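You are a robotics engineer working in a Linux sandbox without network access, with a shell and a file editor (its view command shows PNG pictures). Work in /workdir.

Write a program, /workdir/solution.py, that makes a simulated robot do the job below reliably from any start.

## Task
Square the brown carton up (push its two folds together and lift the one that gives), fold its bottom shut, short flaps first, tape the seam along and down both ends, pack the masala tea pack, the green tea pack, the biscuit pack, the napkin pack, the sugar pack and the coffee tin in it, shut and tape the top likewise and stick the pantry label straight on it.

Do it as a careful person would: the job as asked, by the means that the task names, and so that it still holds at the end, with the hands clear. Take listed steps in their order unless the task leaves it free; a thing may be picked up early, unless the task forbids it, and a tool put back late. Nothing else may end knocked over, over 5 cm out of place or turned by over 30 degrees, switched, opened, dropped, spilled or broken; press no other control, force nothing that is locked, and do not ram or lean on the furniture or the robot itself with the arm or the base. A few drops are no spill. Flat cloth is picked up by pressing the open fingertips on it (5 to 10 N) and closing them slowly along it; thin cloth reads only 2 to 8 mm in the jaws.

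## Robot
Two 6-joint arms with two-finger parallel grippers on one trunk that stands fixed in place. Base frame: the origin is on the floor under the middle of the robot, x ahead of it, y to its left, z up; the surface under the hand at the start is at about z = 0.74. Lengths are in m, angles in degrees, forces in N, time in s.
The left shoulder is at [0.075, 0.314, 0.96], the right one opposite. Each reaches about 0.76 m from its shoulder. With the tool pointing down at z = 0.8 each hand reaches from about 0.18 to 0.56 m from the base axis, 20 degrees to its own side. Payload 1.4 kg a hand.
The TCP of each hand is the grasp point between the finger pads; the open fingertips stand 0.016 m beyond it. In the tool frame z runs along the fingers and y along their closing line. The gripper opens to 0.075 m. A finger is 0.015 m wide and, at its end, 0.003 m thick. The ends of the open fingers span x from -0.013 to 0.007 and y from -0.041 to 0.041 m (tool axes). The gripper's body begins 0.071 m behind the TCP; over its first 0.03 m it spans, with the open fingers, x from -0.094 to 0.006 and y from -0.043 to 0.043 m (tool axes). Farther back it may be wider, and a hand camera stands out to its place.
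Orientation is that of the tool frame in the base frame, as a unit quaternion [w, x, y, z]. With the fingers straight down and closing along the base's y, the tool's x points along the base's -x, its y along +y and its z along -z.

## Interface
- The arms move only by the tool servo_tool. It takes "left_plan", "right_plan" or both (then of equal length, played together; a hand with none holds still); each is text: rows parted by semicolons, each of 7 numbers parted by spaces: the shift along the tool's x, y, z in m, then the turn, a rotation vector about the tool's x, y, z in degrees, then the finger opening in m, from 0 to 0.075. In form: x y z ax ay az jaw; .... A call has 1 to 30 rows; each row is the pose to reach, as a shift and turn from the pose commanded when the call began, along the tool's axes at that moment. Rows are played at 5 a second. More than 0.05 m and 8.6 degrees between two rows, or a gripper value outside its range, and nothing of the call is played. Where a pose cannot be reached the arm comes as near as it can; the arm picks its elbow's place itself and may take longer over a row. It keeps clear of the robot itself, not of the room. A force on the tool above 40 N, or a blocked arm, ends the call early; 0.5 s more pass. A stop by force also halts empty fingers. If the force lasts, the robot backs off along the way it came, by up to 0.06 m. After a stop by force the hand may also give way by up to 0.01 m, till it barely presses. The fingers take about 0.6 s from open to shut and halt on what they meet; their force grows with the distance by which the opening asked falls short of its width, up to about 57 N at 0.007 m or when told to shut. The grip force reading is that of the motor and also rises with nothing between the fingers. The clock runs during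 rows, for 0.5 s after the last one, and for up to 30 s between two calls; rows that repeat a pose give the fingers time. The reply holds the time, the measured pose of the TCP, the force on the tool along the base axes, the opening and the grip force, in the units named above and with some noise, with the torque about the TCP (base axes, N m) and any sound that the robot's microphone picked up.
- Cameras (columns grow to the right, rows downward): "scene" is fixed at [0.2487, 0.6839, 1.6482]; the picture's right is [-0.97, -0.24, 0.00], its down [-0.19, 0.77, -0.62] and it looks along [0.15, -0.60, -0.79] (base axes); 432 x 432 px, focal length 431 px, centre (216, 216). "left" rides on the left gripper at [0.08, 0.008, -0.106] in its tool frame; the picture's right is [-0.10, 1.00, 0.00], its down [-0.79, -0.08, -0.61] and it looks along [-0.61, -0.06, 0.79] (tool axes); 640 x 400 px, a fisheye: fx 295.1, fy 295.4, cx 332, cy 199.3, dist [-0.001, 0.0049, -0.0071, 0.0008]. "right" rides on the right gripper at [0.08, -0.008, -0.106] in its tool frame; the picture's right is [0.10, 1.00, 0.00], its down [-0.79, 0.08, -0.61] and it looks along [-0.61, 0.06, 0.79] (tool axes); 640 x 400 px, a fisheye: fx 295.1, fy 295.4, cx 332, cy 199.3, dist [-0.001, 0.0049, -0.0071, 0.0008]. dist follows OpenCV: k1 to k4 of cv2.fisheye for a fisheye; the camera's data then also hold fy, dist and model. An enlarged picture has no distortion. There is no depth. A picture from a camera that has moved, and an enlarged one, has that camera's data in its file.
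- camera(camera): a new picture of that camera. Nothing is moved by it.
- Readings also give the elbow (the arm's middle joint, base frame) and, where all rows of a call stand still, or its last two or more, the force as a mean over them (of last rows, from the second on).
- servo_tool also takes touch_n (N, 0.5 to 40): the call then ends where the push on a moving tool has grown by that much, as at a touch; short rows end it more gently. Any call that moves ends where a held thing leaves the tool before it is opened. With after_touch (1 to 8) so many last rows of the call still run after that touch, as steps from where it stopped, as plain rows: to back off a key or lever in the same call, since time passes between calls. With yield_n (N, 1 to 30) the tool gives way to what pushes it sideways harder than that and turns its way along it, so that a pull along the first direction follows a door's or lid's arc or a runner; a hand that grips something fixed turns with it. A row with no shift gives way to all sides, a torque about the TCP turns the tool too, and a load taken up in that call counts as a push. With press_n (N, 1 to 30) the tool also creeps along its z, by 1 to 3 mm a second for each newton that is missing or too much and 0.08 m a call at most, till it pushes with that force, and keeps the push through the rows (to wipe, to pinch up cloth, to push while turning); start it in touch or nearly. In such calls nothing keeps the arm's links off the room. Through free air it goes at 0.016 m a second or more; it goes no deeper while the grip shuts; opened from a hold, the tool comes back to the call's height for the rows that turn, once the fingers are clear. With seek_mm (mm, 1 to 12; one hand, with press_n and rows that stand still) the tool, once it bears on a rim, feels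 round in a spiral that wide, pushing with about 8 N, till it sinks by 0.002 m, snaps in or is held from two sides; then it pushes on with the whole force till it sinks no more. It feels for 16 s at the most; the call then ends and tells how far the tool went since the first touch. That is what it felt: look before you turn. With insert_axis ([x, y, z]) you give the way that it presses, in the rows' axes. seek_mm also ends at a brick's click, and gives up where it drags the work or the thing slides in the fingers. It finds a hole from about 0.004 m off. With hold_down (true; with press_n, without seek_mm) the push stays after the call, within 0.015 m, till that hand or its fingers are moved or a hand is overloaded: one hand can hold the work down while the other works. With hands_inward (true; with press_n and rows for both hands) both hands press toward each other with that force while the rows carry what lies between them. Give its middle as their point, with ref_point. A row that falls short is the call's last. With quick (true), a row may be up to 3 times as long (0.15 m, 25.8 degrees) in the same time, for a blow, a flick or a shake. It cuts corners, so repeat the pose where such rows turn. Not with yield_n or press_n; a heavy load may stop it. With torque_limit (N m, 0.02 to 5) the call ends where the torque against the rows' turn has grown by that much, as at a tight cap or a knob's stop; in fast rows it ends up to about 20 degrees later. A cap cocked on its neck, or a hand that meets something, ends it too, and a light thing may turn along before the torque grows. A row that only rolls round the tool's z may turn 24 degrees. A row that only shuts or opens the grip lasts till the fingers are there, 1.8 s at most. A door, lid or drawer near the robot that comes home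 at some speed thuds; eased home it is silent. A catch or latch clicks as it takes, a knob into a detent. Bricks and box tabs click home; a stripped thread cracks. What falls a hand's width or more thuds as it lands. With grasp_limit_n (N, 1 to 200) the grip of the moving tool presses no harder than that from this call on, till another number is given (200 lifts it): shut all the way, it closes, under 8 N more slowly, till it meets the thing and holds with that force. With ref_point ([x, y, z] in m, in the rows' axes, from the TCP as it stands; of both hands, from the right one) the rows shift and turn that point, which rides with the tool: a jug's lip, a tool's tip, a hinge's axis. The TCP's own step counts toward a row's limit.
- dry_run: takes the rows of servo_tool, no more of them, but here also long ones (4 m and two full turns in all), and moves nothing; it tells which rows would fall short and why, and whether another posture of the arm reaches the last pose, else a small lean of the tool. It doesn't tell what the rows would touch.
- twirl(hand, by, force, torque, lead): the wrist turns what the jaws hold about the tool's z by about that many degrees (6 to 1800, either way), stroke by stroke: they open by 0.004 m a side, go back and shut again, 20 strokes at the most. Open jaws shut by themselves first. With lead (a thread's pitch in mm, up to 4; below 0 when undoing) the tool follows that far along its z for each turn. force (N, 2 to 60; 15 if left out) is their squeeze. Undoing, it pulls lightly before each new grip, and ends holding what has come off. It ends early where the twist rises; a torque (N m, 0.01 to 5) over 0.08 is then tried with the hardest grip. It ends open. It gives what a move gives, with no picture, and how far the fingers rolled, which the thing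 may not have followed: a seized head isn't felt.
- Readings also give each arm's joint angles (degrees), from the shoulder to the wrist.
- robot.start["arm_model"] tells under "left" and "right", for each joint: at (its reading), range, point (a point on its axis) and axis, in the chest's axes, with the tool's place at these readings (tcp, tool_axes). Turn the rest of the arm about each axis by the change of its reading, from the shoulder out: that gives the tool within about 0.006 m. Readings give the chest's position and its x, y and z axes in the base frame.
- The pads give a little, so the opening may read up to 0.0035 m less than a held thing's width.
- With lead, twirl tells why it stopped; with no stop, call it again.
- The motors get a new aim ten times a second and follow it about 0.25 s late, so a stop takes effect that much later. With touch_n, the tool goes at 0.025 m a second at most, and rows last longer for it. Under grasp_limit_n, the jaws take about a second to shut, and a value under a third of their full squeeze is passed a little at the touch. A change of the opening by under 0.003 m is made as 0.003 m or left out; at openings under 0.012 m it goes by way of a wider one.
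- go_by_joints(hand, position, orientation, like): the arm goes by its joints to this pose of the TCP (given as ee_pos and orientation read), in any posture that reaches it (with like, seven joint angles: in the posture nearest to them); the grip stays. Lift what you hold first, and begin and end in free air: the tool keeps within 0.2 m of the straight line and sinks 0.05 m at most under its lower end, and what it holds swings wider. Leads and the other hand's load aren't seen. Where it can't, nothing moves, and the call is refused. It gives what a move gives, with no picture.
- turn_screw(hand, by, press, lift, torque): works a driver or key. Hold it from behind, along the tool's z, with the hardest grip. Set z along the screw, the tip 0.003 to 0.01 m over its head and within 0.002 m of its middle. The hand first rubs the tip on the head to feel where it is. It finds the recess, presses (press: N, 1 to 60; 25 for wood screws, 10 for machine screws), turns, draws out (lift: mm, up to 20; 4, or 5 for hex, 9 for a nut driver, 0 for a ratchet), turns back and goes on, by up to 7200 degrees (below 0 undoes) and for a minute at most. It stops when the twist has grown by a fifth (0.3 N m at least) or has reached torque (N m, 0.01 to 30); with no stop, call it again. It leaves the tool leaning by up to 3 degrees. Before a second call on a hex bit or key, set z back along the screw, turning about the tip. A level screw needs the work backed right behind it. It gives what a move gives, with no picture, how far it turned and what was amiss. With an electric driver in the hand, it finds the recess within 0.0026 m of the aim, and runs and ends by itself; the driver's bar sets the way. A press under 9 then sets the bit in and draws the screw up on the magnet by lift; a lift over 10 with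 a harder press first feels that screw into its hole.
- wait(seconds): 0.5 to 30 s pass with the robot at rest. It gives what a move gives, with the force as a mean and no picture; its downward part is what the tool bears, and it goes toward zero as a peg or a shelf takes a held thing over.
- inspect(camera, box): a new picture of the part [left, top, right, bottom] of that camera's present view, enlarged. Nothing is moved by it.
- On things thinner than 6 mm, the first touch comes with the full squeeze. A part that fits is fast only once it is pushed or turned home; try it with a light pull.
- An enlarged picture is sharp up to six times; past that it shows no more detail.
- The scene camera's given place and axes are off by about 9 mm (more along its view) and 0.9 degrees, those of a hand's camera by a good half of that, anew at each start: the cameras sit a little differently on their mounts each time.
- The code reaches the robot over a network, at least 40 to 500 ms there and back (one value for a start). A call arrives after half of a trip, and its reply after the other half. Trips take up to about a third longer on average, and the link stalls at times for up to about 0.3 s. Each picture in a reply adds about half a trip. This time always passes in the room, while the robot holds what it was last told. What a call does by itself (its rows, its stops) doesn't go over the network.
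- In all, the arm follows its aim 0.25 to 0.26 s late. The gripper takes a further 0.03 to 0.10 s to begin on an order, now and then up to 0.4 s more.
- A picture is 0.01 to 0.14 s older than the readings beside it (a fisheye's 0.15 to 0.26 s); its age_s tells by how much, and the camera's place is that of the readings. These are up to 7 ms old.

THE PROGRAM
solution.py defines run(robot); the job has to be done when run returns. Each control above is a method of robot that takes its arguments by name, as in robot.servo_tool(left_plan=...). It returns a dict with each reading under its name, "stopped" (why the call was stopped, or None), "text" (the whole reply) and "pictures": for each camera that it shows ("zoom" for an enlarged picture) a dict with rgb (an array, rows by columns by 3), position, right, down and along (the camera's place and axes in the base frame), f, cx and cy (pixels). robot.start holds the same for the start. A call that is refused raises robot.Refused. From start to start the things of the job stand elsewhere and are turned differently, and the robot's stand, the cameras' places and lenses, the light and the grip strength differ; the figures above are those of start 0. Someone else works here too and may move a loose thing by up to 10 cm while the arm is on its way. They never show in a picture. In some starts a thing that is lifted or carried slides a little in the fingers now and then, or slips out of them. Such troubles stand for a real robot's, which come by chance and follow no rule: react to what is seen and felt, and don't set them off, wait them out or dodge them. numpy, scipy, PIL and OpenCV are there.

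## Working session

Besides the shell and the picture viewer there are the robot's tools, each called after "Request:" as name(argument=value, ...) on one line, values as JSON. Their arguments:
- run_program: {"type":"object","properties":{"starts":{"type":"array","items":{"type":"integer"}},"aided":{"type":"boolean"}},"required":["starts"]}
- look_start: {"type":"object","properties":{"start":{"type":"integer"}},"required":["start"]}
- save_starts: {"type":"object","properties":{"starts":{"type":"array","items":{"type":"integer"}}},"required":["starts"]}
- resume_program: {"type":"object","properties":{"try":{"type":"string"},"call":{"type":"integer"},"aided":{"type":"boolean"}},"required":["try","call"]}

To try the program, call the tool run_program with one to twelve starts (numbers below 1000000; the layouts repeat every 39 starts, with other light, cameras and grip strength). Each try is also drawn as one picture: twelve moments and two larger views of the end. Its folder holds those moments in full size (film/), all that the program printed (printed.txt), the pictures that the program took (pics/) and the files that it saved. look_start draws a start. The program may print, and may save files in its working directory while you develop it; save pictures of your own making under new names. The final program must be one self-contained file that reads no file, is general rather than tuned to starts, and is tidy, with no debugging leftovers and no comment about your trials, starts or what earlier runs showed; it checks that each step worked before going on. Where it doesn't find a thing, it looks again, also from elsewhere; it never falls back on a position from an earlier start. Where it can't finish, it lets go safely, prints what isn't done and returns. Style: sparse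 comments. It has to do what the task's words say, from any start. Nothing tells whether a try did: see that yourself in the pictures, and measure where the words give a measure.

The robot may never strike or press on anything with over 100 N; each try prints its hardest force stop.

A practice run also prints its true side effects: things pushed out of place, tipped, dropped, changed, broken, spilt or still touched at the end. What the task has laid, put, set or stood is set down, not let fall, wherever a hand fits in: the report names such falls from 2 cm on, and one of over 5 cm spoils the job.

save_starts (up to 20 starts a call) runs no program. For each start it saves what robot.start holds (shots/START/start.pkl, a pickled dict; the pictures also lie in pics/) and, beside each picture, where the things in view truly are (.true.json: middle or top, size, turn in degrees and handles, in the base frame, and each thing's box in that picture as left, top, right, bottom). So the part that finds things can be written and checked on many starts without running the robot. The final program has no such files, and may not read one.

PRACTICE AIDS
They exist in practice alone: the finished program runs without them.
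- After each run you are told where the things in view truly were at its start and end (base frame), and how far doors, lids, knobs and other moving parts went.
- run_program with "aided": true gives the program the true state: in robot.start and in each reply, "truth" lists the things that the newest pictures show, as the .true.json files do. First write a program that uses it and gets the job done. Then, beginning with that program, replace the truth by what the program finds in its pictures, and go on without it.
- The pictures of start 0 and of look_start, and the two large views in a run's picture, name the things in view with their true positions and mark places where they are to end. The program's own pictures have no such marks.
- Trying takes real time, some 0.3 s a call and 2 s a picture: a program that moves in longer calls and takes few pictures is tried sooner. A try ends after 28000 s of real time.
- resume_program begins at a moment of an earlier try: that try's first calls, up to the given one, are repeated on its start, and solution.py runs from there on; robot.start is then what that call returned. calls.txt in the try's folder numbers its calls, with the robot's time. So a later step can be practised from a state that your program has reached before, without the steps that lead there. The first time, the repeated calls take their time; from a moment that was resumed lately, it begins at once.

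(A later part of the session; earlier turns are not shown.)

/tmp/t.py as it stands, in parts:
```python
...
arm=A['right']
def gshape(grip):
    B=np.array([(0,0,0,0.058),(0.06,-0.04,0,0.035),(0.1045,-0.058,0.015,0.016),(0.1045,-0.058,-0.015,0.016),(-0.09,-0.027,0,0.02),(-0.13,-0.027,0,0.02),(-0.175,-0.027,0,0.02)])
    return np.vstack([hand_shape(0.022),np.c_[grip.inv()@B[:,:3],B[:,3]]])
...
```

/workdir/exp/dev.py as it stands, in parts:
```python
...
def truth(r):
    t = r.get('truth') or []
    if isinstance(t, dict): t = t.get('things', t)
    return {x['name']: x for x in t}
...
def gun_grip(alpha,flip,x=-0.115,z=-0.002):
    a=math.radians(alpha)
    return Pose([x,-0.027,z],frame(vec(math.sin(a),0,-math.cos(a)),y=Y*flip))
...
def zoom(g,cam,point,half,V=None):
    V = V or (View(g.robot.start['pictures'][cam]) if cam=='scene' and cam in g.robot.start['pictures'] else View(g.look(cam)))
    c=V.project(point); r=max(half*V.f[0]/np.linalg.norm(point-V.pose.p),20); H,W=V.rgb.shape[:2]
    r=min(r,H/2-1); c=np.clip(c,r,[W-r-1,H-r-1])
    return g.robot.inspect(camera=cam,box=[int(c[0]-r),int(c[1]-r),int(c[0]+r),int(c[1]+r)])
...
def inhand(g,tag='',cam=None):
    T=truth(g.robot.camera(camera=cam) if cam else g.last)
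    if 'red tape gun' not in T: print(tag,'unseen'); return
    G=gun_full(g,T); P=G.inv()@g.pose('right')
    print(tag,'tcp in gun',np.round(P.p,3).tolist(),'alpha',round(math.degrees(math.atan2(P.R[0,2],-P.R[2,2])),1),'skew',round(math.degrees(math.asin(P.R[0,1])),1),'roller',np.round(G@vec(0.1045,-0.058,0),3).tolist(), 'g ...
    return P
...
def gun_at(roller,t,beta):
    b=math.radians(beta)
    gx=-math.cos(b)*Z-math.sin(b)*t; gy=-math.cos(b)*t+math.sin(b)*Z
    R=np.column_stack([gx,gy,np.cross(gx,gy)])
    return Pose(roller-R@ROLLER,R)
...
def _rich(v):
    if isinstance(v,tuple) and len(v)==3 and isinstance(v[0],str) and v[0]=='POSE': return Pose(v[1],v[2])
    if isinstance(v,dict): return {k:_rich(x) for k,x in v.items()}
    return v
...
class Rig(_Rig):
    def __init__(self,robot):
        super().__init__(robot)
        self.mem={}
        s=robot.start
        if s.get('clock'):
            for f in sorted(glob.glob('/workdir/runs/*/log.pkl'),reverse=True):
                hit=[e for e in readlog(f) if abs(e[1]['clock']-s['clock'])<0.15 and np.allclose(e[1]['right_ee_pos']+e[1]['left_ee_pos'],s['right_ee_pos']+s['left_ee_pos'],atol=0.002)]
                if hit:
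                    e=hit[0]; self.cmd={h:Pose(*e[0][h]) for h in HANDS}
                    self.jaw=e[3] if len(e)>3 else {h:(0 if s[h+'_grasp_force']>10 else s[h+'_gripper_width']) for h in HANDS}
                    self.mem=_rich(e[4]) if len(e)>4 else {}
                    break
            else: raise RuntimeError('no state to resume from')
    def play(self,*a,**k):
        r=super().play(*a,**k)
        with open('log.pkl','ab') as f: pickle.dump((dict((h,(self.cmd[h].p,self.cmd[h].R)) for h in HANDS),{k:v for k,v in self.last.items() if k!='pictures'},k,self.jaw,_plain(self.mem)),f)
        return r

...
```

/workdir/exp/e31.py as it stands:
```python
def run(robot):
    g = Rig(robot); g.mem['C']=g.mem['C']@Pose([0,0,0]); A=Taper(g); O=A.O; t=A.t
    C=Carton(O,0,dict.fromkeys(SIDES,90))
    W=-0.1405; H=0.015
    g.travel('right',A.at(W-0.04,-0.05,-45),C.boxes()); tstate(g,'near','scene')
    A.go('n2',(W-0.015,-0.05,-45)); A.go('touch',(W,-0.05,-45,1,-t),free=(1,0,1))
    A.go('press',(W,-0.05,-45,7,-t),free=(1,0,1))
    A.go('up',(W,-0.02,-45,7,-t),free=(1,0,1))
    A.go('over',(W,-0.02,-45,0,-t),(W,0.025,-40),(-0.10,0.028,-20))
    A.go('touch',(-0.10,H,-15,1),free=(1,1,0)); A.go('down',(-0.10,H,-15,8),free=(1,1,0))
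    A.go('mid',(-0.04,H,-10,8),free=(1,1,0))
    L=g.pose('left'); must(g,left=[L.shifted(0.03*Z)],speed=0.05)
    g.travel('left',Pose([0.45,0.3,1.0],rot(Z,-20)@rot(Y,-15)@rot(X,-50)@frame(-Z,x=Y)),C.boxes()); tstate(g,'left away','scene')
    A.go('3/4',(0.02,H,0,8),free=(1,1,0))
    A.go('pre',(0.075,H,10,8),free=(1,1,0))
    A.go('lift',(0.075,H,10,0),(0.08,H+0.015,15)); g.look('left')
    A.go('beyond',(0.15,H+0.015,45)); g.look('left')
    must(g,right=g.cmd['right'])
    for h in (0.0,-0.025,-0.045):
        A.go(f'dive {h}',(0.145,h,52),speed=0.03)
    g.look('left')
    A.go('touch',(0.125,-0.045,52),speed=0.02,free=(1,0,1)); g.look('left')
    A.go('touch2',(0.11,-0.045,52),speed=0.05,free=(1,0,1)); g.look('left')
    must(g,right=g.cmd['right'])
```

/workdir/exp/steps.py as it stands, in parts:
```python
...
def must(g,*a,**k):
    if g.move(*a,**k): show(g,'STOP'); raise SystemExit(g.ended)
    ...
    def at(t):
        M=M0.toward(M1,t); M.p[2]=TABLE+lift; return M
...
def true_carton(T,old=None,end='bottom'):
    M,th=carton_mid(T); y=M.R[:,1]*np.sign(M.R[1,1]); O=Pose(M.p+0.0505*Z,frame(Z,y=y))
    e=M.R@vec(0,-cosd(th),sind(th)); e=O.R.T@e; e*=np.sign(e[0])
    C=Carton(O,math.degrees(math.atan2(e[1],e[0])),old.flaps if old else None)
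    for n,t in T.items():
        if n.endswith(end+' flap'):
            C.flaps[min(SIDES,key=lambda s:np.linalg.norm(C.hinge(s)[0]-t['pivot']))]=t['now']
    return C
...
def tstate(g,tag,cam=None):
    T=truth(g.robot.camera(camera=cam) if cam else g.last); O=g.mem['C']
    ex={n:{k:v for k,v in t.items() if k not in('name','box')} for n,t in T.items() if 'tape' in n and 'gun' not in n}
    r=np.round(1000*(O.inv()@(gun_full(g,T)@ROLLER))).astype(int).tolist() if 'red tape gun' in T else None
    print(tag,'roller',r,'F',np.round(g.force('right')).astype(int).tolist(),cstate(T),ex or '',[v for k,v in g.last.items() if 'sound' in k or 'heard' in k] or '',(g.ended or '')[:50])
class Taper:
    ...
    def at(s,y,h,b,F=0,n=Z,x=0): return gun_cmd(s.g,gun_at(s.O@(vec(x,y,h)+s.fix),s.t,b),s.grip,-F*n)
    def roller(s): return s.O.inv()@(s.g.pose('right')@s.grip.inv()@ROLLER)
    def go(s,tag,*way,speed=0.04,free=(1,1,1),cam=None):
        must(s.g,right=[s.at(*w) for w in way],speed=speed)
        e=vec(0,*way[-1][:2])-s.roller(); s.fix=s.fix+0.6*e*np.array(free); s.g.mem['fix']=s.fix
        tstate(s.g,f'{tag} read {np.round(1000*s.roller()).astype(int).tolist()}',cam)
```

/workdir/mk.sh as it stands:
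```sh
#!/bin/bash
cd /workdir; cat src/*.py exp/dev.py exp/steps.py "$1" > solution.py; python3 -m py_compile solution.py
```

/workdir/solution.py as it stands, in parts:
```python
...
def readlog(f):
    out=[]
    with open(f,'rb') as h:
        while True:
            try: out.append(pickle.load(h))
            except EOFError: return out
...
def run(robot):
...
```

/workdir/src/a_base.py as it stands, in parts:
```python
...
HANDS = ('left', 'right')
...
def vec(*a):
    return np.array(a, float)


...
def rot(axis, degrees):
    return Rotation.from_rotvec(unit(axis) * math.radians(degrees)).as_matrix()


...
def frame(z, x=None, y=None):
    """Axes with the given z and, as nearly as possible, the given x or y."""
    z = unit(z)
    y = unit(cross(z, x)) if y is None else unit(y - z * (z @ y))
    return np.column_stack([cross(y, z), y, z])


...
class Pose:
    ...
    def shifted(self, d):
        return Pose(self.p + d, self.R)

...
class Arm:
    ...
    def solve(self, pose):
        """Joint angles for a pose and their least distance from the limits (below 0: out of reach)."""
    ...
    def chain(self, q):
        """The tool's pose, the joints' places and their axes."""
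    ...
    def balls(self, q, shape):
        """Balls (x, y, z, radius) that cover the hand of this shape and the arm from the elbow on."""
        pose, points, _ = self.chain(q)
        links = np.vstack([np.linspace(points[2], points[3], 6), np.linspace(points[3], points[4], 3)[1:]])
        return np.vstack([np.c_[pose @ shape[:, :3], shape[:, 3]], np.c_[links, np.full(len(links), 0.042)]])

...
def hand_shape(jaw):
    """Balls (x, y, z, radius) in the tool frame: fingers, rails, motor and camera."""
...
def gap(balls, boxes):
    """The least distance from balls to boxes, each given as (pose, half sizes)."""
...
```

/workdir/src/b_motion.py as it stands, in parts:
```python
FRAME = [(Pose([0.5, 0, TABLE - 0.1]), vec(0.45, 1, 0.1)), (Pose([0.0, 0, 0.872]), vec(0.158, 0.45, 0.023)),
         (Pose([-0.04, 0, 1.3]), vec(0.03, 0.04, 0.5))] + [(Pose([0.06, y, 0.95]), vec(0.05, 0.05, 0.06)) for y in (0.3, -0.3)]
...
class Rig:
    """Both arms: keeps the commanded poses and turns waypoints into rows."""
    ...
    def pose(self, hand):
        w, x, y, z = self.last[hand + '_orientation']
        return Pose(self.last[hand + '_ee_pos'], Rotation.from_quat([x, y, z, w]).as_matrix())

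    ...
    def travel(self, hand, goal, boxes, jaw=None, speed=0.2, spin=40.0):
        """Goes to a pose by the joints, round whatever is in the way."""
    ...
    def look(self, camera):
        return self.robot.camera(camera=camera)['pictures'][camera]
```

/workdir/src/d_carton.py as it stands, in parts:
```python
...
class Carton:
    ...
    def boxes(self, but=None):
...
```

View /tmp/m.png

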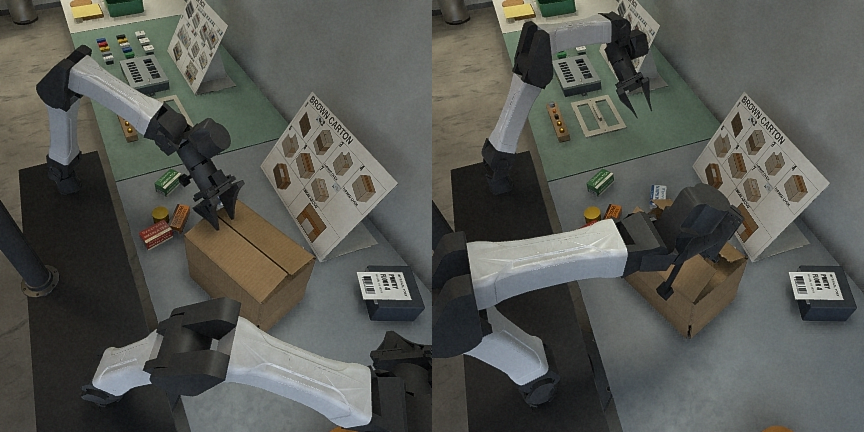

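```bash
cd /workdir; python3 - <<'EOF'
import sys; sys.path.insert(0,'/workdir/tools')
exec(open('/workdir/solution.py').read().split('def run(')[0])
e=readlog('/workdir/runs/067_start26/log.pkl')[0]; print(e[1]['text'][850:]); 
EOF
ls runs/067_start26; sed -n 168,170p runs/067_start26/calls.txt; cat runs/067_start26/*.txt | grep -i -E "slip|drop|fell|side" | head
```

```text
(right hand): the held thing left the tool; the commanded pose is now the measured one
calls.txt
film
film.png
log.pkl
pics
printed.txt
solution.py
168 372.1 s servo_tool
169 372.3 s camera
170 374.0 s servo_tool
```

View /workdir/runs/067_start26/film/05_372s.png

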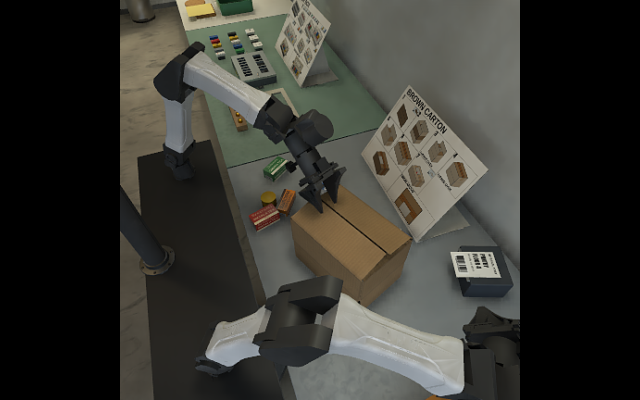

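```bash
cd /workdir; python3 - <<'EOF'
s=open('exp/e31.py').read()
s=s.replace("    g.travel('right',A.at(W-0.04,-0.05,-45),C.boxes()); tstate(g,'near','scene')\n",
"""    P=g.cmd['right']; goal=A.at(W-0.04,-0.05,-45); g.look('right')
    qa,qb=(g.arm['right'].solve(p)[0] for p in (P,goal)); print(np.round(qa),np.round(qb))
    must(g,right=P.shifted(0.08*Z),speed=0.08); qa=g.arm['right'].solve(g.cmd['right'])[0]
    for u in (0.25,0.5,0.75,1):
        must(g,right=g.arm['right'].chain(qa+(qb-qa)*u)[0],speed=0.08,spin=20); inhand(g,u)
    tstate(g,'near','scene')
""")
open('exp/e31.py','w').write(s)
EOF
./mk.sh exp/e31.py
```

```text
(no output)
```

Request:
resume_program(try="066_start26", call=167, aided=true)

```text
start 26: the program ran to its end; ended at 434 s after 35 calls; force stops 0; side effects: st gun is still touched; picture: runs/068_start26/film.png
truly, at the start (base frame, m): brown carton middle [0.424, -0.087, 0.742], turned -91.0 degrees; masala tea pack middle [0.293, 0.08, 0.76], turned 8.0 degrees; brown carton inside top [0.38, -0.086, 0.828], turned -91.0 degrees; green tea pack middle [0.352, 0.306, 0.76], turned 34.0 degrees; biscuit pack middle [0.395, 0.134, 0.755], turned -73.0 degrees; napkin pack middle [0.507, 0.179, 0.753], turned -116.0 degrees; sugar pack middle [0.606, -0.123, 0.757], turned -158.0 degrees; coffee tin middle [0.288, 0.172, 0.76], turned 135.0 degrees; pantry label middle [0.734, -0.294, 0.815], turned -113.0 degrees; brown carton right bottom flap middle [0.33, -0.295, 0.745], turned to -0.0 degrees (shut 90.0, open 0.0); brown carton back bottom flap middle [0.327, -0.255, 0.752], turned to 0.0 degrees (shut 90.0, open 0.0); fuse carrier middle [0.293, 0.7, 0.765], turned 180.0 degrees; parts board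 middle [0.293, 0.7, 0.757], turned -90.0 degrees; brown carton back wall middle [0.421, -0.257, 0.752], turned to 178.0 degrees (shut 90.0, open 0.0); red tape gun middle [0.51, -0.56, 0.769], turned 0.0 degrees; cover plate middle [0.453, 0.695, 0.753], turned -90.0 degrees
truly, at the end (base frame, m): brown carton middle [0.357, -0.174, 0.876], turned -67.0 degrees; masala tea pack middle [0.256, 0.11, 0.76], turned 14.0 degrees; brown carton inside top [0.436, -0.14, 0.921], turned -67.0 degrees; green tea pack middle [0.352, 0.306, 0.76], turned 34.0 degrees; biscuit pack middle [0.339, 0.148, 0.755], turned -127.0 degrees; napkin pack middle [0.507, 0.179, 0.753], turned -116.0 degrees; sugar pack middle [0.606, -0.123, 0.757], turned -158.0 degrees; coffee tin middle [0.288, 0.172, 0.76], turned 135.0 degrees; pantry label middle [0.734, -0.294, 0.815], turned -113.0 degrees; red tape gun middle [0.348, 0.051, 1.003], turned -64.0 degrees; brown carton left wall middle [0.388, -0.026, 0.876], turned to 87.7 degrees (shut 90.0, open 0.0); brown carton left bottom flap middle [0.403, -0.066, 0.921], turned to 93.4 degrees (shut 90.0, open 0.0); brown carton left top flap middle [0.388, -0.026, 0.787], turned to -0.1 degrees (shut 90.0, open 0.0); brown carton front bottom flap middle [0.396, -0.157, 0.927], turned to 90.3 degrees (shut 90.0, open 0.0); brown carton back bottom flap middle [0.479, -0.129, 0.927], turned to 90.1 degrees (shut 90.0, open 0.0); brown carton back wall middle [0.519, -0.112, 0.876], turned to 92.3 degrees (shut 90.0, open 0.0)
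truly, parts that move: brown carton right bottom flap turns from 90 (shut) to 0 (open) degrees: -0 at the start, -0 to 90.2 on the way, 90.2 at the end; brown carton back bottom flap turns from 90 (shut) to 0 (open) degrees: 0 at the start, 0 to 90.3 on the way, 90.1 at the end; brown carton back wall turns from 90 (shut) to 0 (open) degrees: 178 at the start, 92.3 to 178 on the way, 92.3 at the end; brown carton left bottom flap turns from 90 (shut) to 0 (open) degrees: 93.4 at the start, 93.4 to 93.4 on the way, 93.4 at the end; brown carton left wall turns from 90 (shut) to 0 (open) degrees: 87.7 at the start, 87.7 to 87.7 on the way, 87.7 at the end; brown carton front bottom flap turns from 90 (shut) to 0 (open) degrees: 89.5 at the start, 89.5 to 90.3 on the way, 90.3 at the end; brown carton left top flap turns from 90 (shut) to 0 (open) degrees: -0.1 at the start, -0.1 to -0.1 on the way, -0.1 at the end; brown carton front top flap turns from 90 (shut) to 0 (open) degrees: 0.4 at the start, 0.2 to 0.4 on the way, 0.2 at the end
-0.129, 0.876] rv [-17, 89, 18] th 88 bb=90 fb=90 lb=93 rb=90   
n2 read [-3, -156, -56] roller [-1, -161, -70] F [6, -5, -4] M [0.432, -0.129, 0.876] rv [-17, 89, 18] th 88 bb=90 fb=90 lb=93 rb=90   
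touch read [-3, -137, -50] roller [-3, -142, -63] F [4, -6, -3] M [0.432, -0.129, 0.876] rv [-17, 89, 18] th 88 bb=90 fb=90 lb=93 rb=90   
press read [-2, -133, -45] roller [-3, -143, -64] F [-2, -2, -4] M [0.432, -0.129, 0.876] rv [-17, 89, 18] th 88 bb=90 fb=90 lb=93 rb=90   
up read [-1, -133, -24] roller [-3, -142, -42] F [-2, -1, -6] M [0.432, -0.129, 0.876] rv [-17, 89, 18] th 88 bb=90 fb=90 lb=93 rb=90  ['rip'] 
over read [4, -99, 24] roller [9, -111, 20] F [-1, 0, -5] M [0.432, -0.129, 0.876] rv [-17, 89, 18] th 88 bb=90 fb=90 lb=93 rb=90   
touch read [2, -100, 18] roller [10, -110, 16] F [6, -2, 2] M [0.432, -0.129, 0.876] rv [-17, 89, 18] th 88 bb=90 fb=90 lb=93 rb=90   
down read [2, -103, 15] roller [11, -108, 16] F [0, 0, 4] M [0.432, -0.129, 0.876] rv [-17, 89, 18] th 88 bb=90 fb=90 lb=93 rb=90  ['snap, rip'] 
mid read [2, -53, 11] roller [9, -60, 15] F [2, -1, 4] M [0.433, -0.129, 0.876] rv [-17, 89, 18] th 88 bb=90 fb=90 lb=93 rb=90  ['rip, rip'] 
left away roller [12, -59, 16] F [1, -1, 5] M [0.433, -0.129, 0.876] rv [-18, 89, 17] th 88 bb=90 fb=90 lb=93 rb=90   
3/4 read [-1, 18, 9] roller [10, 20, 15] F [-1, -1, 2] M [0.433, -0.129, 0.876] rv [-18, 89, 17] th 88 bb=90 fb=90 lb=93 rb=90  ['rip, rip'] 
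pre read [-2, 72, 11] roller [5, 80, 16] F [-1, -2, 0] M [0.433, -0.129, 0.876] rv [-17, 89, 18] th 88 bb=90 fb=90 lb=93 rb=90  ['rip, rip'] 
lift read [1, 92, 29] roller [7, 102, 32] F [0, -2, -7] M [0.433, -0.128, 0.876] rv [-17, 89, 18] th 88 bb=90 fb=90 lb=93 rb=90   
beyond read [1, 154, 30] roller [-1, 167, 22] F [1, 4, -2] M [0.432, -0.128, 0.876] rv [-17, 89, 18] th 88 bb=90 fb=90 rb=90   
dive 0.0 read [2, 147, 0] roller [-2, 157, -8] F [0, 0, -3] M [0.432, -0.128, 0.876] rv [-17, 89, 18] th 88 bb=90 fb=90 rb=90   
dive -0.025 read [1, 146, -26] roller [-2, 155, -34] F [0, 5, -3] M [0.432, -0.128, 0.876] rv [-17, 89, 18] th 88 bb=90 fb=90 rb=90   
dive -0.045 read [1, 146, -45] roller [-3, 154, -54] F [0, 4, -3] M [0.432, -0.128, 0.876] rv [-17, 89, 18] th 88 bb=90 fb=90 rb=90   
touch read [1, 129, -48] roller [-2, 141, -56] F [0, 5, -3] M [0.433, -0.129, 0.876] rv [-17, 89, 18] th 88 bb=90 fb=90 rb=90   
touch2 read [0, 115, -47] roller [-3, 125, -53] F [0, 4, -4] M [0.438, -0.143, 0.876] rv [-18, 89, 19] th 88 bb=90 fb=90 rb=90
```

```bash
cd /workdir; head -8 runs/068_start26/printed.txt | cut -c1-200; python3 - <<'EOF'
import cv2,glob,numpy as np
l=sorted(glob.glob('/workdir/runs/068_start26/pics/*left.png'))[-5:]
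print(l)
cv2.imwrite('/tmp/m.png',np.vstack([np.hstack([cv2.imread(x) for x in l[:2]]),np.hstack([cv2.imread(x) for x in l[3:]])]))
EOF
```

```text
[-50.  49.  65.  60.  66. 104.] [-32.  41.  68.  29.  21.   2.]
0.25 tcp in gun [-0.081, -0.027, -0.008] alpha 28.1 skew -0.0 roller [0.626, -0.439, 0.965] gripF 53.0
0.5 tcp in gun [-0.082, -0.032, -0.014] alpha 29.6 skew -0.2 roller [0.565, -0.345, 0.96] gripF 53.0
0.75 tcp in gun [-0.087, -0.031, -0.018] alpha 30.0 skew -1.4 roller [0.506, -0.305, 0.916] gripF 52.6
1 tcp in gun [-0.088, -0.025, -0.018] alpha 29.8 skew -2.8 roller [0.5, -0.305, 0.853] gripF 52.8
near roller [-2, -189, -73] F [-6, 7, -6] M [0.432, -0.129, 0.876] rv [-17, 89, 18] th 88 bb=90 fb=90 lb=93 rb=90   
n2 read [-3, -156, -56] roller [-1, -161, -70] F [6, -5, -4] M [0.432, -0.129, 0.876] rv [-17, 89, 18] th 88 bb=90 fb=90 lb=93 rb=90   
touch read [-3, -137, -50] roller [-3, -142, -63] F [4, -6, -3] M [0.432, -0.129, 0.876] rv [-17, 89, 18] th 88 bb=90 fb=90 lb=93 rb=90   
['/workdir/runs/068_start26/pics/239_left.png', '/workdir/runs/068_start26/pics/241_left.png', '/workdir/runs/068_start26/pics/247_left.png', '/workdir/runs/068_start26/pics/249_left.png', '/workdir/runs/068_start26/pics/251_left.png']
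```

View /tmp/m.png

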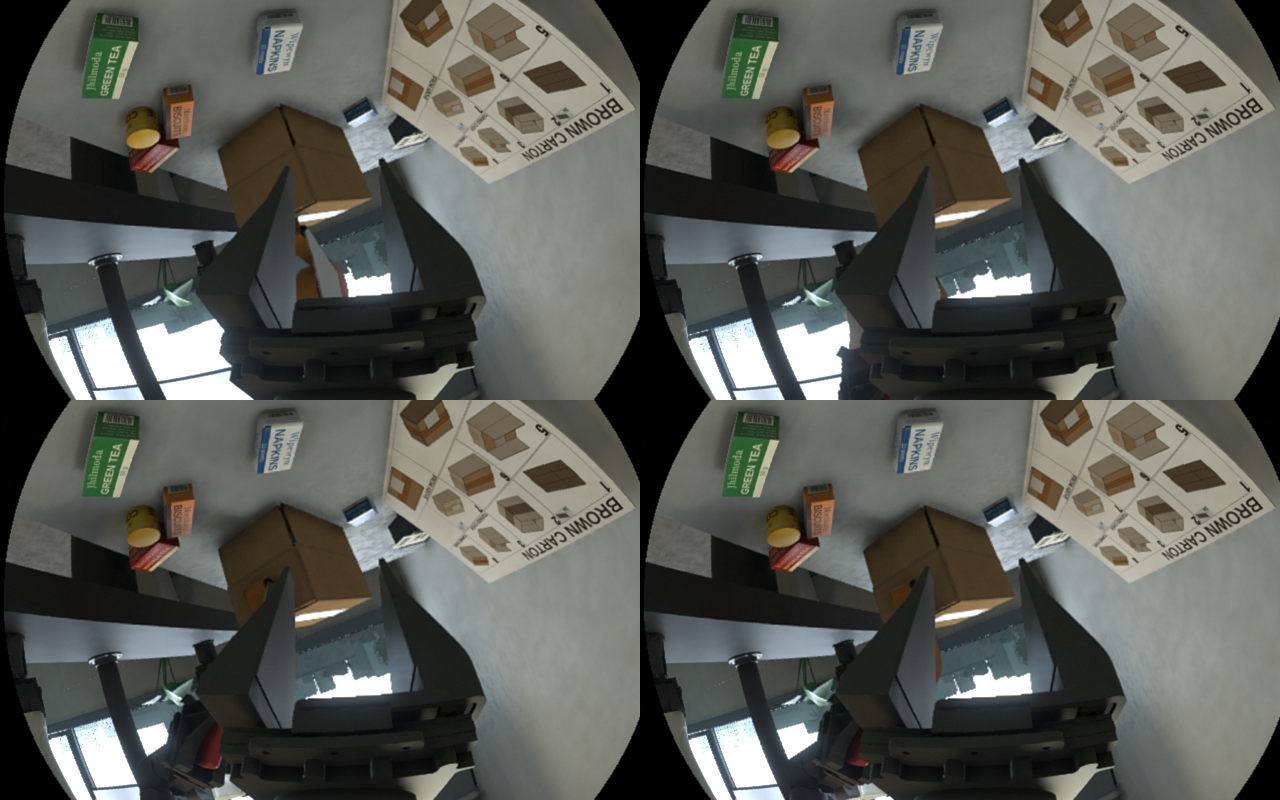

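```bash
cd /workdir
tail -1 runs/068_start26/calls.txt; cat > exp/e32.py <<'EOF'
def run(robot):
    g = Rig(robot); T=truth(robot.camera(camera='scene')); g.mem['C']=true_carton(T).pose; A=Taper(g); O=A.O; t=A.t
    A.go('off',(0.16,-0.045,52),(0.17,0.04,40)); 
    A.go('back',(0.05,0.08,0),(-0.2,0.06,-45),(-0.22,-0.05,-50),speed=0.08);  zoom(g,'scene',O@vec(0,0,-0.02),0.17)
    must(g,right=g.cmd['right'])
EOF
./mk.sh exp/e32.py
```

```text
202 434.0 s servo_tool
```

Request:
resume_program(try="068_start26", call=202, aided=true)

```text
start 26: the program crashed; ended at 435 s after 0 calls; force stops 0; side effects: st gun is still touched; picture: runs/069_start26/film.png
truly, at the start (base frame, m): brown carton middle [0.424, -0.087, 0.742], turned -91.0 degrees; masala tea pack middle [0.293, 0.08, 0.76], turned 8.0 degrees; brown carton inside top [0.38, -0.086, 0.828], turned -91.0 degrees; green tea pack middle [0.352, 0.306, 0.76], turned 34.0 degrees; biscuit pack middle [0.395, 0.134, 0.755], turned -73.0 degrees; napkin pack middle [0.507, 0.179, 0.753], turned -116.0 degrees; sugar pack middle [0.606, -0.123, 0.757], turned -158.0 degrees; coffee tin middle [0.288, 0.172, 0.76], turned 135.0 degrees; pantry label middle [0.734, -0.294, 0.815], turned -113.0 degrees; brown carton right bottom flap middle [0.33, -0.295, 0.745], turned to -0.0 degrees (shut 90.0, open 0.0); brown carton back bottom flap middle [0.327, -0.255, 0.752], turned to 0.0 degrees (shut 90.0, open 0.0); fuse carrier middle [0.293, 0.7, 0.765], turned 180.0 degrees; parts board middle [0.293, 0.7, 0.757], turned -90.0 degrees; brown carton back wall middle [0.421, -0.257, 0.752], turned to 178.0 degrees (shut 90.0, open 0.0); red tape gun middle [0.51, -0.56, 0.769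], turned 0.0 degrees; cover plate middle [0.453, 0.695, 0.753], turned -90.0 degrees
truly, at the end (base frame, m): brown carton middle [0.356, -0.173, 0.876], turned -68.0 degrees; masala tea pack middle [0.256, 0.11, 0.76], turned 14.0 degrees; brown carton inside top [0.437, -0.141, 0.921], turned -68.0 degrees; green tea pack middle [0.352, 0.306, 0.76], turned 34.0 degrees; biscuit pack middle [0.339, 0.148, 0.755], turned -127.0 degrees; napkin pack middle [0.507, 0.179, 0.753], turned -116.0 degrees; coffee tin middle [0.288, 0.172, 0.76], turned 135.0 degrees; pantry label middle [0.734, -0.294, 0.815], turned -113.0 degrees; red tape gun middle [0.355, 0.054, 1.003], turned -60.0 degrees; brown carton left wall middle [0.39, -0.026, 0.876], turned to 87.7 degrees (shut 90.0, open 0.0); brown carton left bottom flap middle [0.405, -0.067, 0.921], turned to 93.4 degrees (shut 90.0, open 0.0); brown carton front bottom flap middle [0.388, -0.16, 0.953], turned to 53.0 degrees (shut 90.0, open 0.0); brown carton left top flap middle [0.39, -0.026, 0.787], turned to -0.1 degrees (shut 90.0, open 0.0); brown carton back bottom flap middle [0.487, -0.127, 0.953], turned to 53.3 degrees (shut 90.0, open 0.0); brown carton back wall middle [0.52, -0.114, 0.876], turned to 92.3 degrees (shut 90.0, open 0.0); brown carton right bottom flap middle [0.471, -0.22, 0.923], turned to 90.1 degrees (shut 90.0, open 0.0)
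truly, parts that move: brown carton right bottom flap turns from 90 (shut) to 0 (open) degrees: -0 at the start, -0 to 90.2 on the way, 90.1 at the end; brown carton back bottom flap turns from 90 (shut) to 0 (open) degrees: 0 at the start, 0 to 90.3 on the way, 53.3 at the end; brown carton back wall turns from 90 (shut) to 0 (open) degrees: 178 at the start, 92.3 to 178 on the way, 92.3 at the end; brown carton left bottom flap turns from 90 (shut) to 0 (open) degrees: 93.4 at the start, 93.4 to 93.4 on the way, 93.4 at the end; brown carton left wall turns from 90 (shut) to 0 (open) degrees: 87.7 at the start, 87.7 to 87.7 on the way, 87.7 at the end; brown carton front bottom flap turns from 90 (shut) to 0 (open) degrees: 89.5 at the start, 53 to 89.6 on the way, 53 at the end; brown carton left top flap turns from 90 (shut) to 0 (open) degrees: -0.1 at the start, -0.1 to -0.1 on the way, -0.1 at the end; brown carton front top flap turns from 90 (shut) to 0 (open) degrees: 0.4 at the start, 0.3 to 0.4 on the way, 0.3 at the end
Traceback (most recent call last):
  File "solution.py", line 811, in run
    g = Rig(robot); T=truth(robot.camera(camera='scene')); g.mem['C']=true_carton(T).pose; A=Taper(g); O=A.O; t=A.t
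  File "solution.py", line 641, in __init__
    else: raise RuntimeError('no state to resume from')
          ^^^^^^^^^^^^^^^^^^^^^^^^^^^^^^^^^^^^^^^^^^^^^
RuntimeError: no state to resume from
```

```bash
cd /workdir; python3 - <<'EOF'
s=open('exp/dev.py').read()
old=s[s.index("            for f in sorted(glob.glob('/workdir/runs/*/log.pkl')"):s.index("    def play(self,*a,**k):")]
new='''            best=(1e9,None)
            for f in sorted(glob.glob('/workdir/runs/*/log.pkl'),reverse=True)[:40]:
                for e in readlog(f):
                    d=abs(e[1]['clock']-s['clock'])*0.003+np.abs(np.array(e[1]['right_ee_pos']+e[1]['left_ee_pos'])-(s['right_ee_pos']+s['left_ee_pos'])).max()
                    if d<best[0]-1e-4: best=(d,e)
                if best[0]<0.001: break
            d,e=best
            if d>0.002: print('RESUME MISMATCH',d)
            if d<0.03: self.cmd={h:Pose(*e[0][h]) for h in HANDS}
            self.jaw=e[3]; self.mem=_rich(e[4]) if len(e)>4 else {}
'''
open('exp/dev.py','w').write(s.replace(old,new))
EOF
cat > exp/e33.py <<'EOF'
def run(robot):
    g = Rig(robot); A=Taper(g); O=A.O; t=A.t
    W=-0.1405; H=0.015
    P=g.cmd['right']; goal=A.at(W-0.04,-0.05,-30); g.look('right')
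    qb=g.arm['right'].solve(goal)[0]
    must(g,right=P.shifted(0.08*Z),speed=0.08); qa=g.arm['right'].solve(g.cmd['right'])[0]
    must(g,right=[g.arm['right'].chain(qa+(qb-qa)*u)[0] for u in (0.25,0.5,0.75,1)],speed=0.08,spin=20); inhand(g,'')
    tstate(g,'near','scene')
    A.go('n2',(W-0.015,-0.045,-30)); A.go('touch',(W,-0.045,-30,1,-t),free=(1,0,1))
    A.go('press',(W,-0.045,-30,7,-t),free=(1,0,1)); y0=A.roller()[1]
    for h in np.arange(-0.015,0.05,0.008):
        A.go('up',(W,h,-28,6,-t),free=(1,0,0))
        if A.roller()[1]>y0+0.008: break
    r=A.roller(); A.fix[2]=r[2]-H+0.003
    A.go('down',(r[1],H,-22,4),(-0.10,H,-15,8),free=(1,0,0))
    A.go('mid',(-0.04,H,-10,8),free=(1,1,0))
    L=g.pose('left'); must(g,left=[L.shifted(0.03*Z)],speed=0.05)
    g.travel('left',Pose([0.45,0.3,1.0],rot(Z,-20)@rot(Y,-15)@rot(X,-50)@frame(-Z,x=Y)),[(O@Pose([0,0,-0.09]),vec(.087,.127,.09))]); tstate(g,'left away','scene')
    A.go('lift',(-0.04,H,-10,0),(-0.04,H+0.03,-10)); A.go('hop',(0.07,H+0.03,0)); A.go('touch',(0.07,H,0,1),free=(1,1,0)); A.go('down',(0.07,H,0,8),free=(1,1,0))
    A.go('pre',(0.10,H,0,8),free=(1,1,0)); A.go('edge',(0.125,H,-10,5),(0.14,H-0.012,-15,2),free=(0,0,0));  A.go('drop',(0.145,H-0.03,-15,0),free=(0,0,0))
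    A.go('off',(0.16,0.0,-10),(0.16,0.04,-10))
    A.go('back',(0.05,0.08,0),(-0.2,0.06,-45),(-0.22,-0.05,-50),speed=0.08);  zoom(g,'scene',O@vec(0,0,-0.02),0.17)
    must(g,right=g.cmd['right'])
EOF
./mk.sh exp/e33.py
```

```text
(no output)
```

Request:
resume_program(try="066_start26", call=167, aided=true)

```text
start 26: the program ran to its end; ended at 434 s after 32 calls; force stops 0; side effects: st gun is still touched; picture: runs/070_start26/film.png
truly, at the start (base frame, m): brown carton middle [0.424, -0.087, 0.742], turned -91.0 degrees; masala tea pack middle [0.293, 0.08, 0.76], turned 8.0 degrees; brown carton inside top [0.38, -0.086, 0.828], turned -91.0 degrees; green tea pack middle [0.352, 0.306, 0.76], turned 34.0 degrees; biscuit pack middle [0.395, 0.134, 0.755], turned -73.0 degrees; napkin pack middle [0.507, 0.179, 0.753], turned -116.0 degrees; sugar pack middle [0.606, -0.123, 0.757], turned -158.0 degrees; coffee tin middle [0.288, 0.172, 0.76], turned 135.0 degrees; pantry label middle [0.734, -0.294, 0.815], turned -113.0 degrees; brown carton right bottom flap middle [0.33, -0.295, 0.745], turned to -0.0 degrees (shut 90.0, open 0.0); brown carton back bottom flap middle [0.327, -0.255, 0.752], turned to 0.0 degrees (shut 90.0, open 0.0); fuse carrier middle [0.293, 0.7, 0.765], turned 180.0 degrees; parts board middle [0.293, 0.7, 0.757], turned -90.0 degrees; brown carton back wall middle [0.421, -0.257, 0.752], turned to 178.0 degrees (shut 90.0, open 0.0); red tape gun middle [0.51, -0.56, 0.769], turned 0.0 degrees; cover plate middle [0.453, 0.695, 0.753], turned -90.0 degrees
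truly, at the end (base frame, m): brown carton middle [0.351, -0.159, 0.876], turned -68.0 degrees; masala tea pack middle [0.256, 0.11, 0.76], turned 14.0 degrees; brown carton inside top [0.431, -0.126, 0.921], turned -68.0 degrees; green tea pack middle [0.352, 0.306, 0.76], turned 34.0 degrees; biscuit pack middle [0.339, 0.148, 0.755], turned -127.0 degrees; napkin pack middle [0.507, 0.179, 0.753], turned -116.0 degrees; sugar pack middle [0.606, -0.123, 0.757], turned -158.0 degrees; coffee tin middle [0.288, 0.172, 0.76], turned 135.0 degrees; pantry label middle [0.734, -0.294, 0.815], turned -113.0 degrees; red tape gun middle [0.559, -0.46, 0.922], turned 110.0 degrees; brown carton right wall middle [0.48, -0.246, 0.876], turned to 87.7 degrees (shut 90.0, open 0.0); brown carton right bottom flap middle [0.465, -0.206, 0.923], turned to 90.1 degrees (shut 90.0, open 0.0); brown carton right top flap middle [0.48, -0.246, 0.787], turned to 0.3 degrees (shut 90.0, open 0.0); label feeder middle [0.758, -0.304, 0.777], turned -113.0 degrees; brown carton left wall middle [0.385, -0.011, 0.876], turned to 87.7 degrees (shut 90.0, open 0.0); brown carton back bottom flap middle [0.474, -0.115, 0.927], turned to 90.1 degrees (shut 90.0, open 0.0)
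truly, parts that move: brown carton right bottom flap turns from 90 (shut) to 0 (open) degrees: -0 at the start, -0 to 90.2 on the way, 90.1 at the end; brown carton back bottom flap turns from 90 (shut) to 0 (open) degrees: 0 at the start, 0 to 90.3 on the way, 90.1 at the end; brown carton back wall turns from 90 (shut) to 0 (open) degrees: 178 at the start, 92.3 to 178 on the way, 92.3 at the end; brown carton left bottom flap turns from 90 (shut) to 0 (open) degrees: 93.4 at the start, 93.4 to 93.4 on the way, 93.4 at the end; brown carton left wall turns from 90 (shut) to 0 (open) degrees: 87.7 at the start, 87.7 to 87.7 on the way, 87.7 at the end; brown carton front bottom flap turns from 90 (shut) to 0 (open) degrees: 89.5 at the start, 89.5 to 90.1 on the way, 90.1 at the end; brown carton left top flap turns from 90 (shut) to 0 (open) degrees: -0.1 at the start, -0.1 to -0.1 on the way, -0.1 at the end; brown carton front top flap turns from 90 (shut) to 0 (open) degrees: 0.4 at the start, 0.3 to 0.4 on the way, 0.3 at the end
, 89, 18] th 88 bb=90 fb=90 lb=93 rb=90   
press read [-3, -128, -40] roller [-1, -142, -52] F [-3, -3, -6] M [0.432, -0.129, 0.876] rv [-17, 89, 18] th 88 bb=90 fb=90 lb=93 rb=90   
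up read [-2, -128, -22] roller [0, -142, -34] F [1, -3, -5] M [0.432, -0.129, 0.876] rv [-17, 89, 18] th 88 bb=90 fb=90 lb=93 rb=90  ['rip'] 
up read [-1, -128, -13] roller [1, -142, -25] F [1, -5, -4] M [0.432, -0.129, 0.876] rv [-17, 89, 18] th 88 bb=90 fb=90 lb=93 rb=90   
up read [-1, -128, -2] roller [1, -142, -14] F [0, -4, -5] M [0.432, -0.129, 0.876] rv [-17, 89, 18] th 88 bb=90 fb=90 lb=93 rb=90  ['rip'] 
up read [0, -127, 4] roller [2, -143, -8] F [0, -4, -6] M [0.432, -0.128, 0.876] rv [-17, 89, 18] th 88 bb=90 fb=90 lb=93 rb=90   
up read [-2, -104, 31] roller [-1, -115, 20] F [4, -4, -1] M [0.432, -0.128, 0.876] rv [-17, 89, 18] th 88 bb=90 fb=90 lb=93 rb=90  ['rip'] 
down read [0, -104, 16] roller [8, -114, 15] F [-1, -2, 1] M [0.432, -0.128, 0.876] rv [-17, 89, 18] th 88 bb=90 fb=90 lb=93 rb=90  ['rip'] 
mid read [0, -55, 13] roller [9, -63, 16] F [-3, 0, -1] M [0.432, -0.128, 0.876] rv [-17, 89, 18] th 88 bb=90 fb=90 lb=93 rb=90  ['rip'] 
left away roller [9, -60, 16] F [0, 0, 2] M [0.432, -0.128, 0.876] rv [-18, 89, 17] th 88 bb=90 fb=90 lb=93 rb=90   
lift read [6, -33, 55] roller [16, -38, 57] F [2, 0, -3] M [0.432, -0.128, 0.876] rv [-17, 89, 17] th 88 bb=90 fb=90 lb=93 rb=90  ['rip'] 
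hop read [4, 72, 51] roller [13, 75, 55] F [-2, -3, -9] M [0.432, -0.128, 0.876] rv [-17, 89, 18] th 88 bb=90 fb=90 lb=93 rb=90  ['snap'] 
touch read [-3, 70, 12] roller [6, 74, 16] F [2, 1, 0] M [0.432, -0.128, 0.876] rv [-17, 89, 18] th 88 bb=90 fb=90 lb=93 rb=90   
down read [-4, 69, 10] roller [5, 74, 16] F [-1, 0, 3] M [0.432, -0.128, 0.876] rv [-17, 89, 18] th 88 bb=90 fb=90 lb=93 rb=90  ['rip'] 
pre read [1, 90, 11] roller [12, 98, 16] F [2, -1, 3] M [0.432, -0.128, 0.876] rv [-17, 89, 18] th 88 bb=90 fb=90 lb=93 rb=90  ['rip'] 
edge read [-3, 142, -4] roller [4, 149, 0] F [0, -2, -4] M [0.432, -0.129, 0.876] rv [-17, 89, 17] th 88 bb=90 fb=90 lb=93 rb=90  ['rip, snap'] 
drop read [5, 153, -12] roller [11, 160, -8] F [-1, -1, -4] M [0.432, -0.129, 0.876] rv [-17, 89, 17] th 88 bb=90 fb=90 lb=93 rb=90   
off read [6, 169, 42] roller [14, 178, 47] F [-1, -2, -5] M [0.432, -0.129, 0.876] rv [-17, 89, 18] th 88 bb=90 fb=90 lb=93 rb=90   
back read [2, -215, -47] roller [-2, -219, -64] F [-7, 8, -4] M [0.432, -0.129, 0.876] rv [-17, 89, 17] th 88 bb=90 fb=90 lb=93 rb=90
```

```bash
cd /workdir; cp $(ls runs/070_start26/pics/*zoom.png | tail -1) /tmp/m.png; python3 -c "
import cv2; cv2.imwrite('/tmp/m.png',cv2.resize(cv2.imread('/tmp/m.png'),(600,600)))"
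```

```text
(no output)
```

View /tmp/m.png

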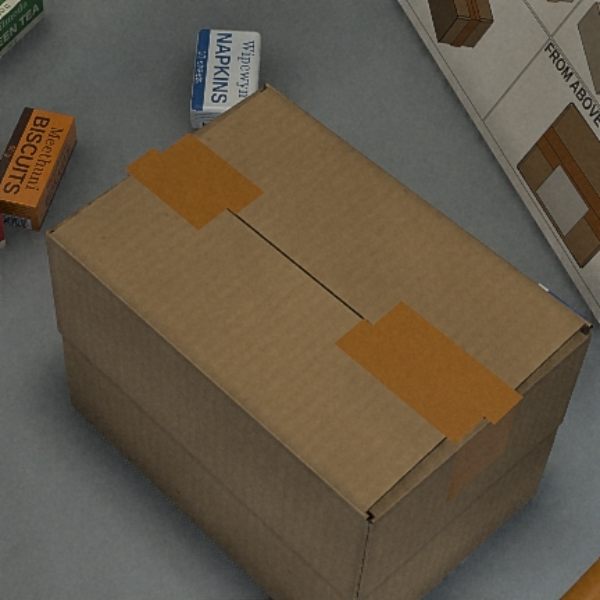

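```bash
cd /workdir
cat > /tmp/t3.py <<'EOF'
exec(open('/tmp/t.py').read().split('res=[]')[0])
L=A['left']; hs=hand_shape(0.0)
for alpha in (25,40):
  grip=gun_grip(alpha,-1,x=-0.083,z=-0.008); sh=gshape(grip)
  for yaw in range(-90,136,15):
    best=[]
    for x in np.arange(.30,.50,.03):
      for y in np.arange(-.22,.11,.04):
        m=99; cl=1
        for top in (.926,.841):
            O=Pose([x,y,top],rot(Z,yaw)); t=O.R[:,1]
            if (O@np.array([(a*.087,b*.127,0) for a in (1,-1) for b in (1,-1)]))[:,0].min()<.2: m=-1; break
            for yy,h,bs in ((-.17,-.055,(-15,-30,-45)),(-.14,.02,(-15,-30)),(-.05,.015,(0,-20,15)),(.05,.015,(0,-25,15))):
                P=max((gun_at(O@vec(0,yy,h),t,b)@grip for b in bs),key=arm.margin)
                q,mm=arm.solve(P); m=min(m,mm)
                if m<8: break
                cl=min(cl,gap(arm.balls(q,sh)[:-5],FRAME[1:]))
            if m<8: break
        if m>=8 and cl>0.015: best.append((round(m),round(x,2),round(y,2)))
    best.sort(reverse=True); b=np.array(best) if best else np.zeros((1,3)); print(alpha,yaw,len(best),[tuple(map(float,b)) for b in best[:2]],'x',b[:,1].min(),b[:,1].max(),'y',b[:,2].min(),b[:,2].max())
EOF
python3 /tmp/t3.py
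```

```text
25 -90 0 [] x 0.0 0.0 y 0.0 0.0
25 -75 0 [] x 0.0 0.0 y 0.0 0.0
25 -60 1 [(23.0, 0.48, -0.22)] x 0.48 0.48 y -0.22 -0.22
25 -45 12 [(26.0, 0.48, -0.1), (23.0, 0.45, -0.1)] x 0.42 0.48 y -0.22 -0.06
25 -30 35 [(30.0, 0.48, 0.02), (27.0, 0.48, 0.06)] x 0.36 0.48 y -0.22 0.1
25 -15 43 [(38.0, 0.48, 0.1), (38.0, 0.48, -0.22)] x 0.33 0.48 y -0.22 0.1
25 0 58 [(52.0, 0.48, -0.22), (49.0, 0.48, -0.18)] x 0.3 0.48 y -0.22 0.1
25 15 54 [(60.0, 0.48, 0.1), (59.0, 0.48, -0.06)] x 0.33 0.48 y -0.22 0.1
25 30 44 [(65.0, 0.45, 0.1), (65.0, 0.42, 0.1)] x 0.36 0.48 y -0.22 0.1
25 45 28 [(56.0, 0.36, 0.1), (55.0, 0.39, 0.1)] x 0.36 0.45 y -0.22 0.1
25 60 6 [(24.0, 0.36, 0.02), (23.0, 0.36, -0.02)] x 0.36 0.36 y -0.1 0.1
25 75 0 [] x 0.0 0.0 y 0.0 0.0
25 90 0 [] x 0.0 0.0 y 0.0 0.0
25 105 0 [] x 0.0 0.0 y 0.0 0.0
25 120 0 [] x 0.0 0.0 y 0.0 0.0
25 135 0 [] x 0.0 0.0 y 0.0 0.0
40 -90 0 [] x 0.0 0.0 y 0.0 0.0
40 -75 0 [] x 0.0 0.0 y 0.0 0.0
40 -60 2 [(24.0, 0.48, -0.22), (15.0, 0.48, -0.18)] x 0.48 0.48 y -0.22 -0.18
40 -45 14 [(28.0, 0.48, -0.14), (27.0, 0.48, -0.1)] x 0.42 0.48 y -0.22 -0.02
40 -30 37 [(36.0, 0.48, -0.22), (35.0, 0.48, -0.02)] x 0.36 0.48 y -0.22 0.1
40 -15 51 [(48.0, 0.48, -0.18), (46.0, 0.48, -0.22)] x 0.33 0.48 y -0.22 0.1
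40 0 63 [(51.0, 0.48, -0.02), (51.0, 0.48, -0.06)] x 0.3 0.48 y -0.22 0.1
40 15 53 [(51.0, 0.39, 0.1), (51.0, 0.39, 0.06)] x 0.33 0.48 y -0.22 0.1
40 30 25 [(48.0, 0.36, 0.1), (45.0, 0.39, 0.1)] x 0.36 0.45 y -0.18 0.1
40 45 4 [(18.0, 0.36, 0.02), (18.0, 0.36, -0.02)] x 0.36 0.36 y -0.06 0.06
40 60 0 [] x 0.0 0.0 y 0.0 0.0
40 75 0 [] x 0.0 0.0 y 0.0 0.0
40 90 0 [] x 0.0 0.0 y 0.0 0.0
40 105 0 [] x 0.0 0.0 y 0.0 0.0
40 120 0 [] x 0.0 0.0 y 0.0 0.0
40 135 0 [] x 0.0 0.0 y 0.0 0.0
```

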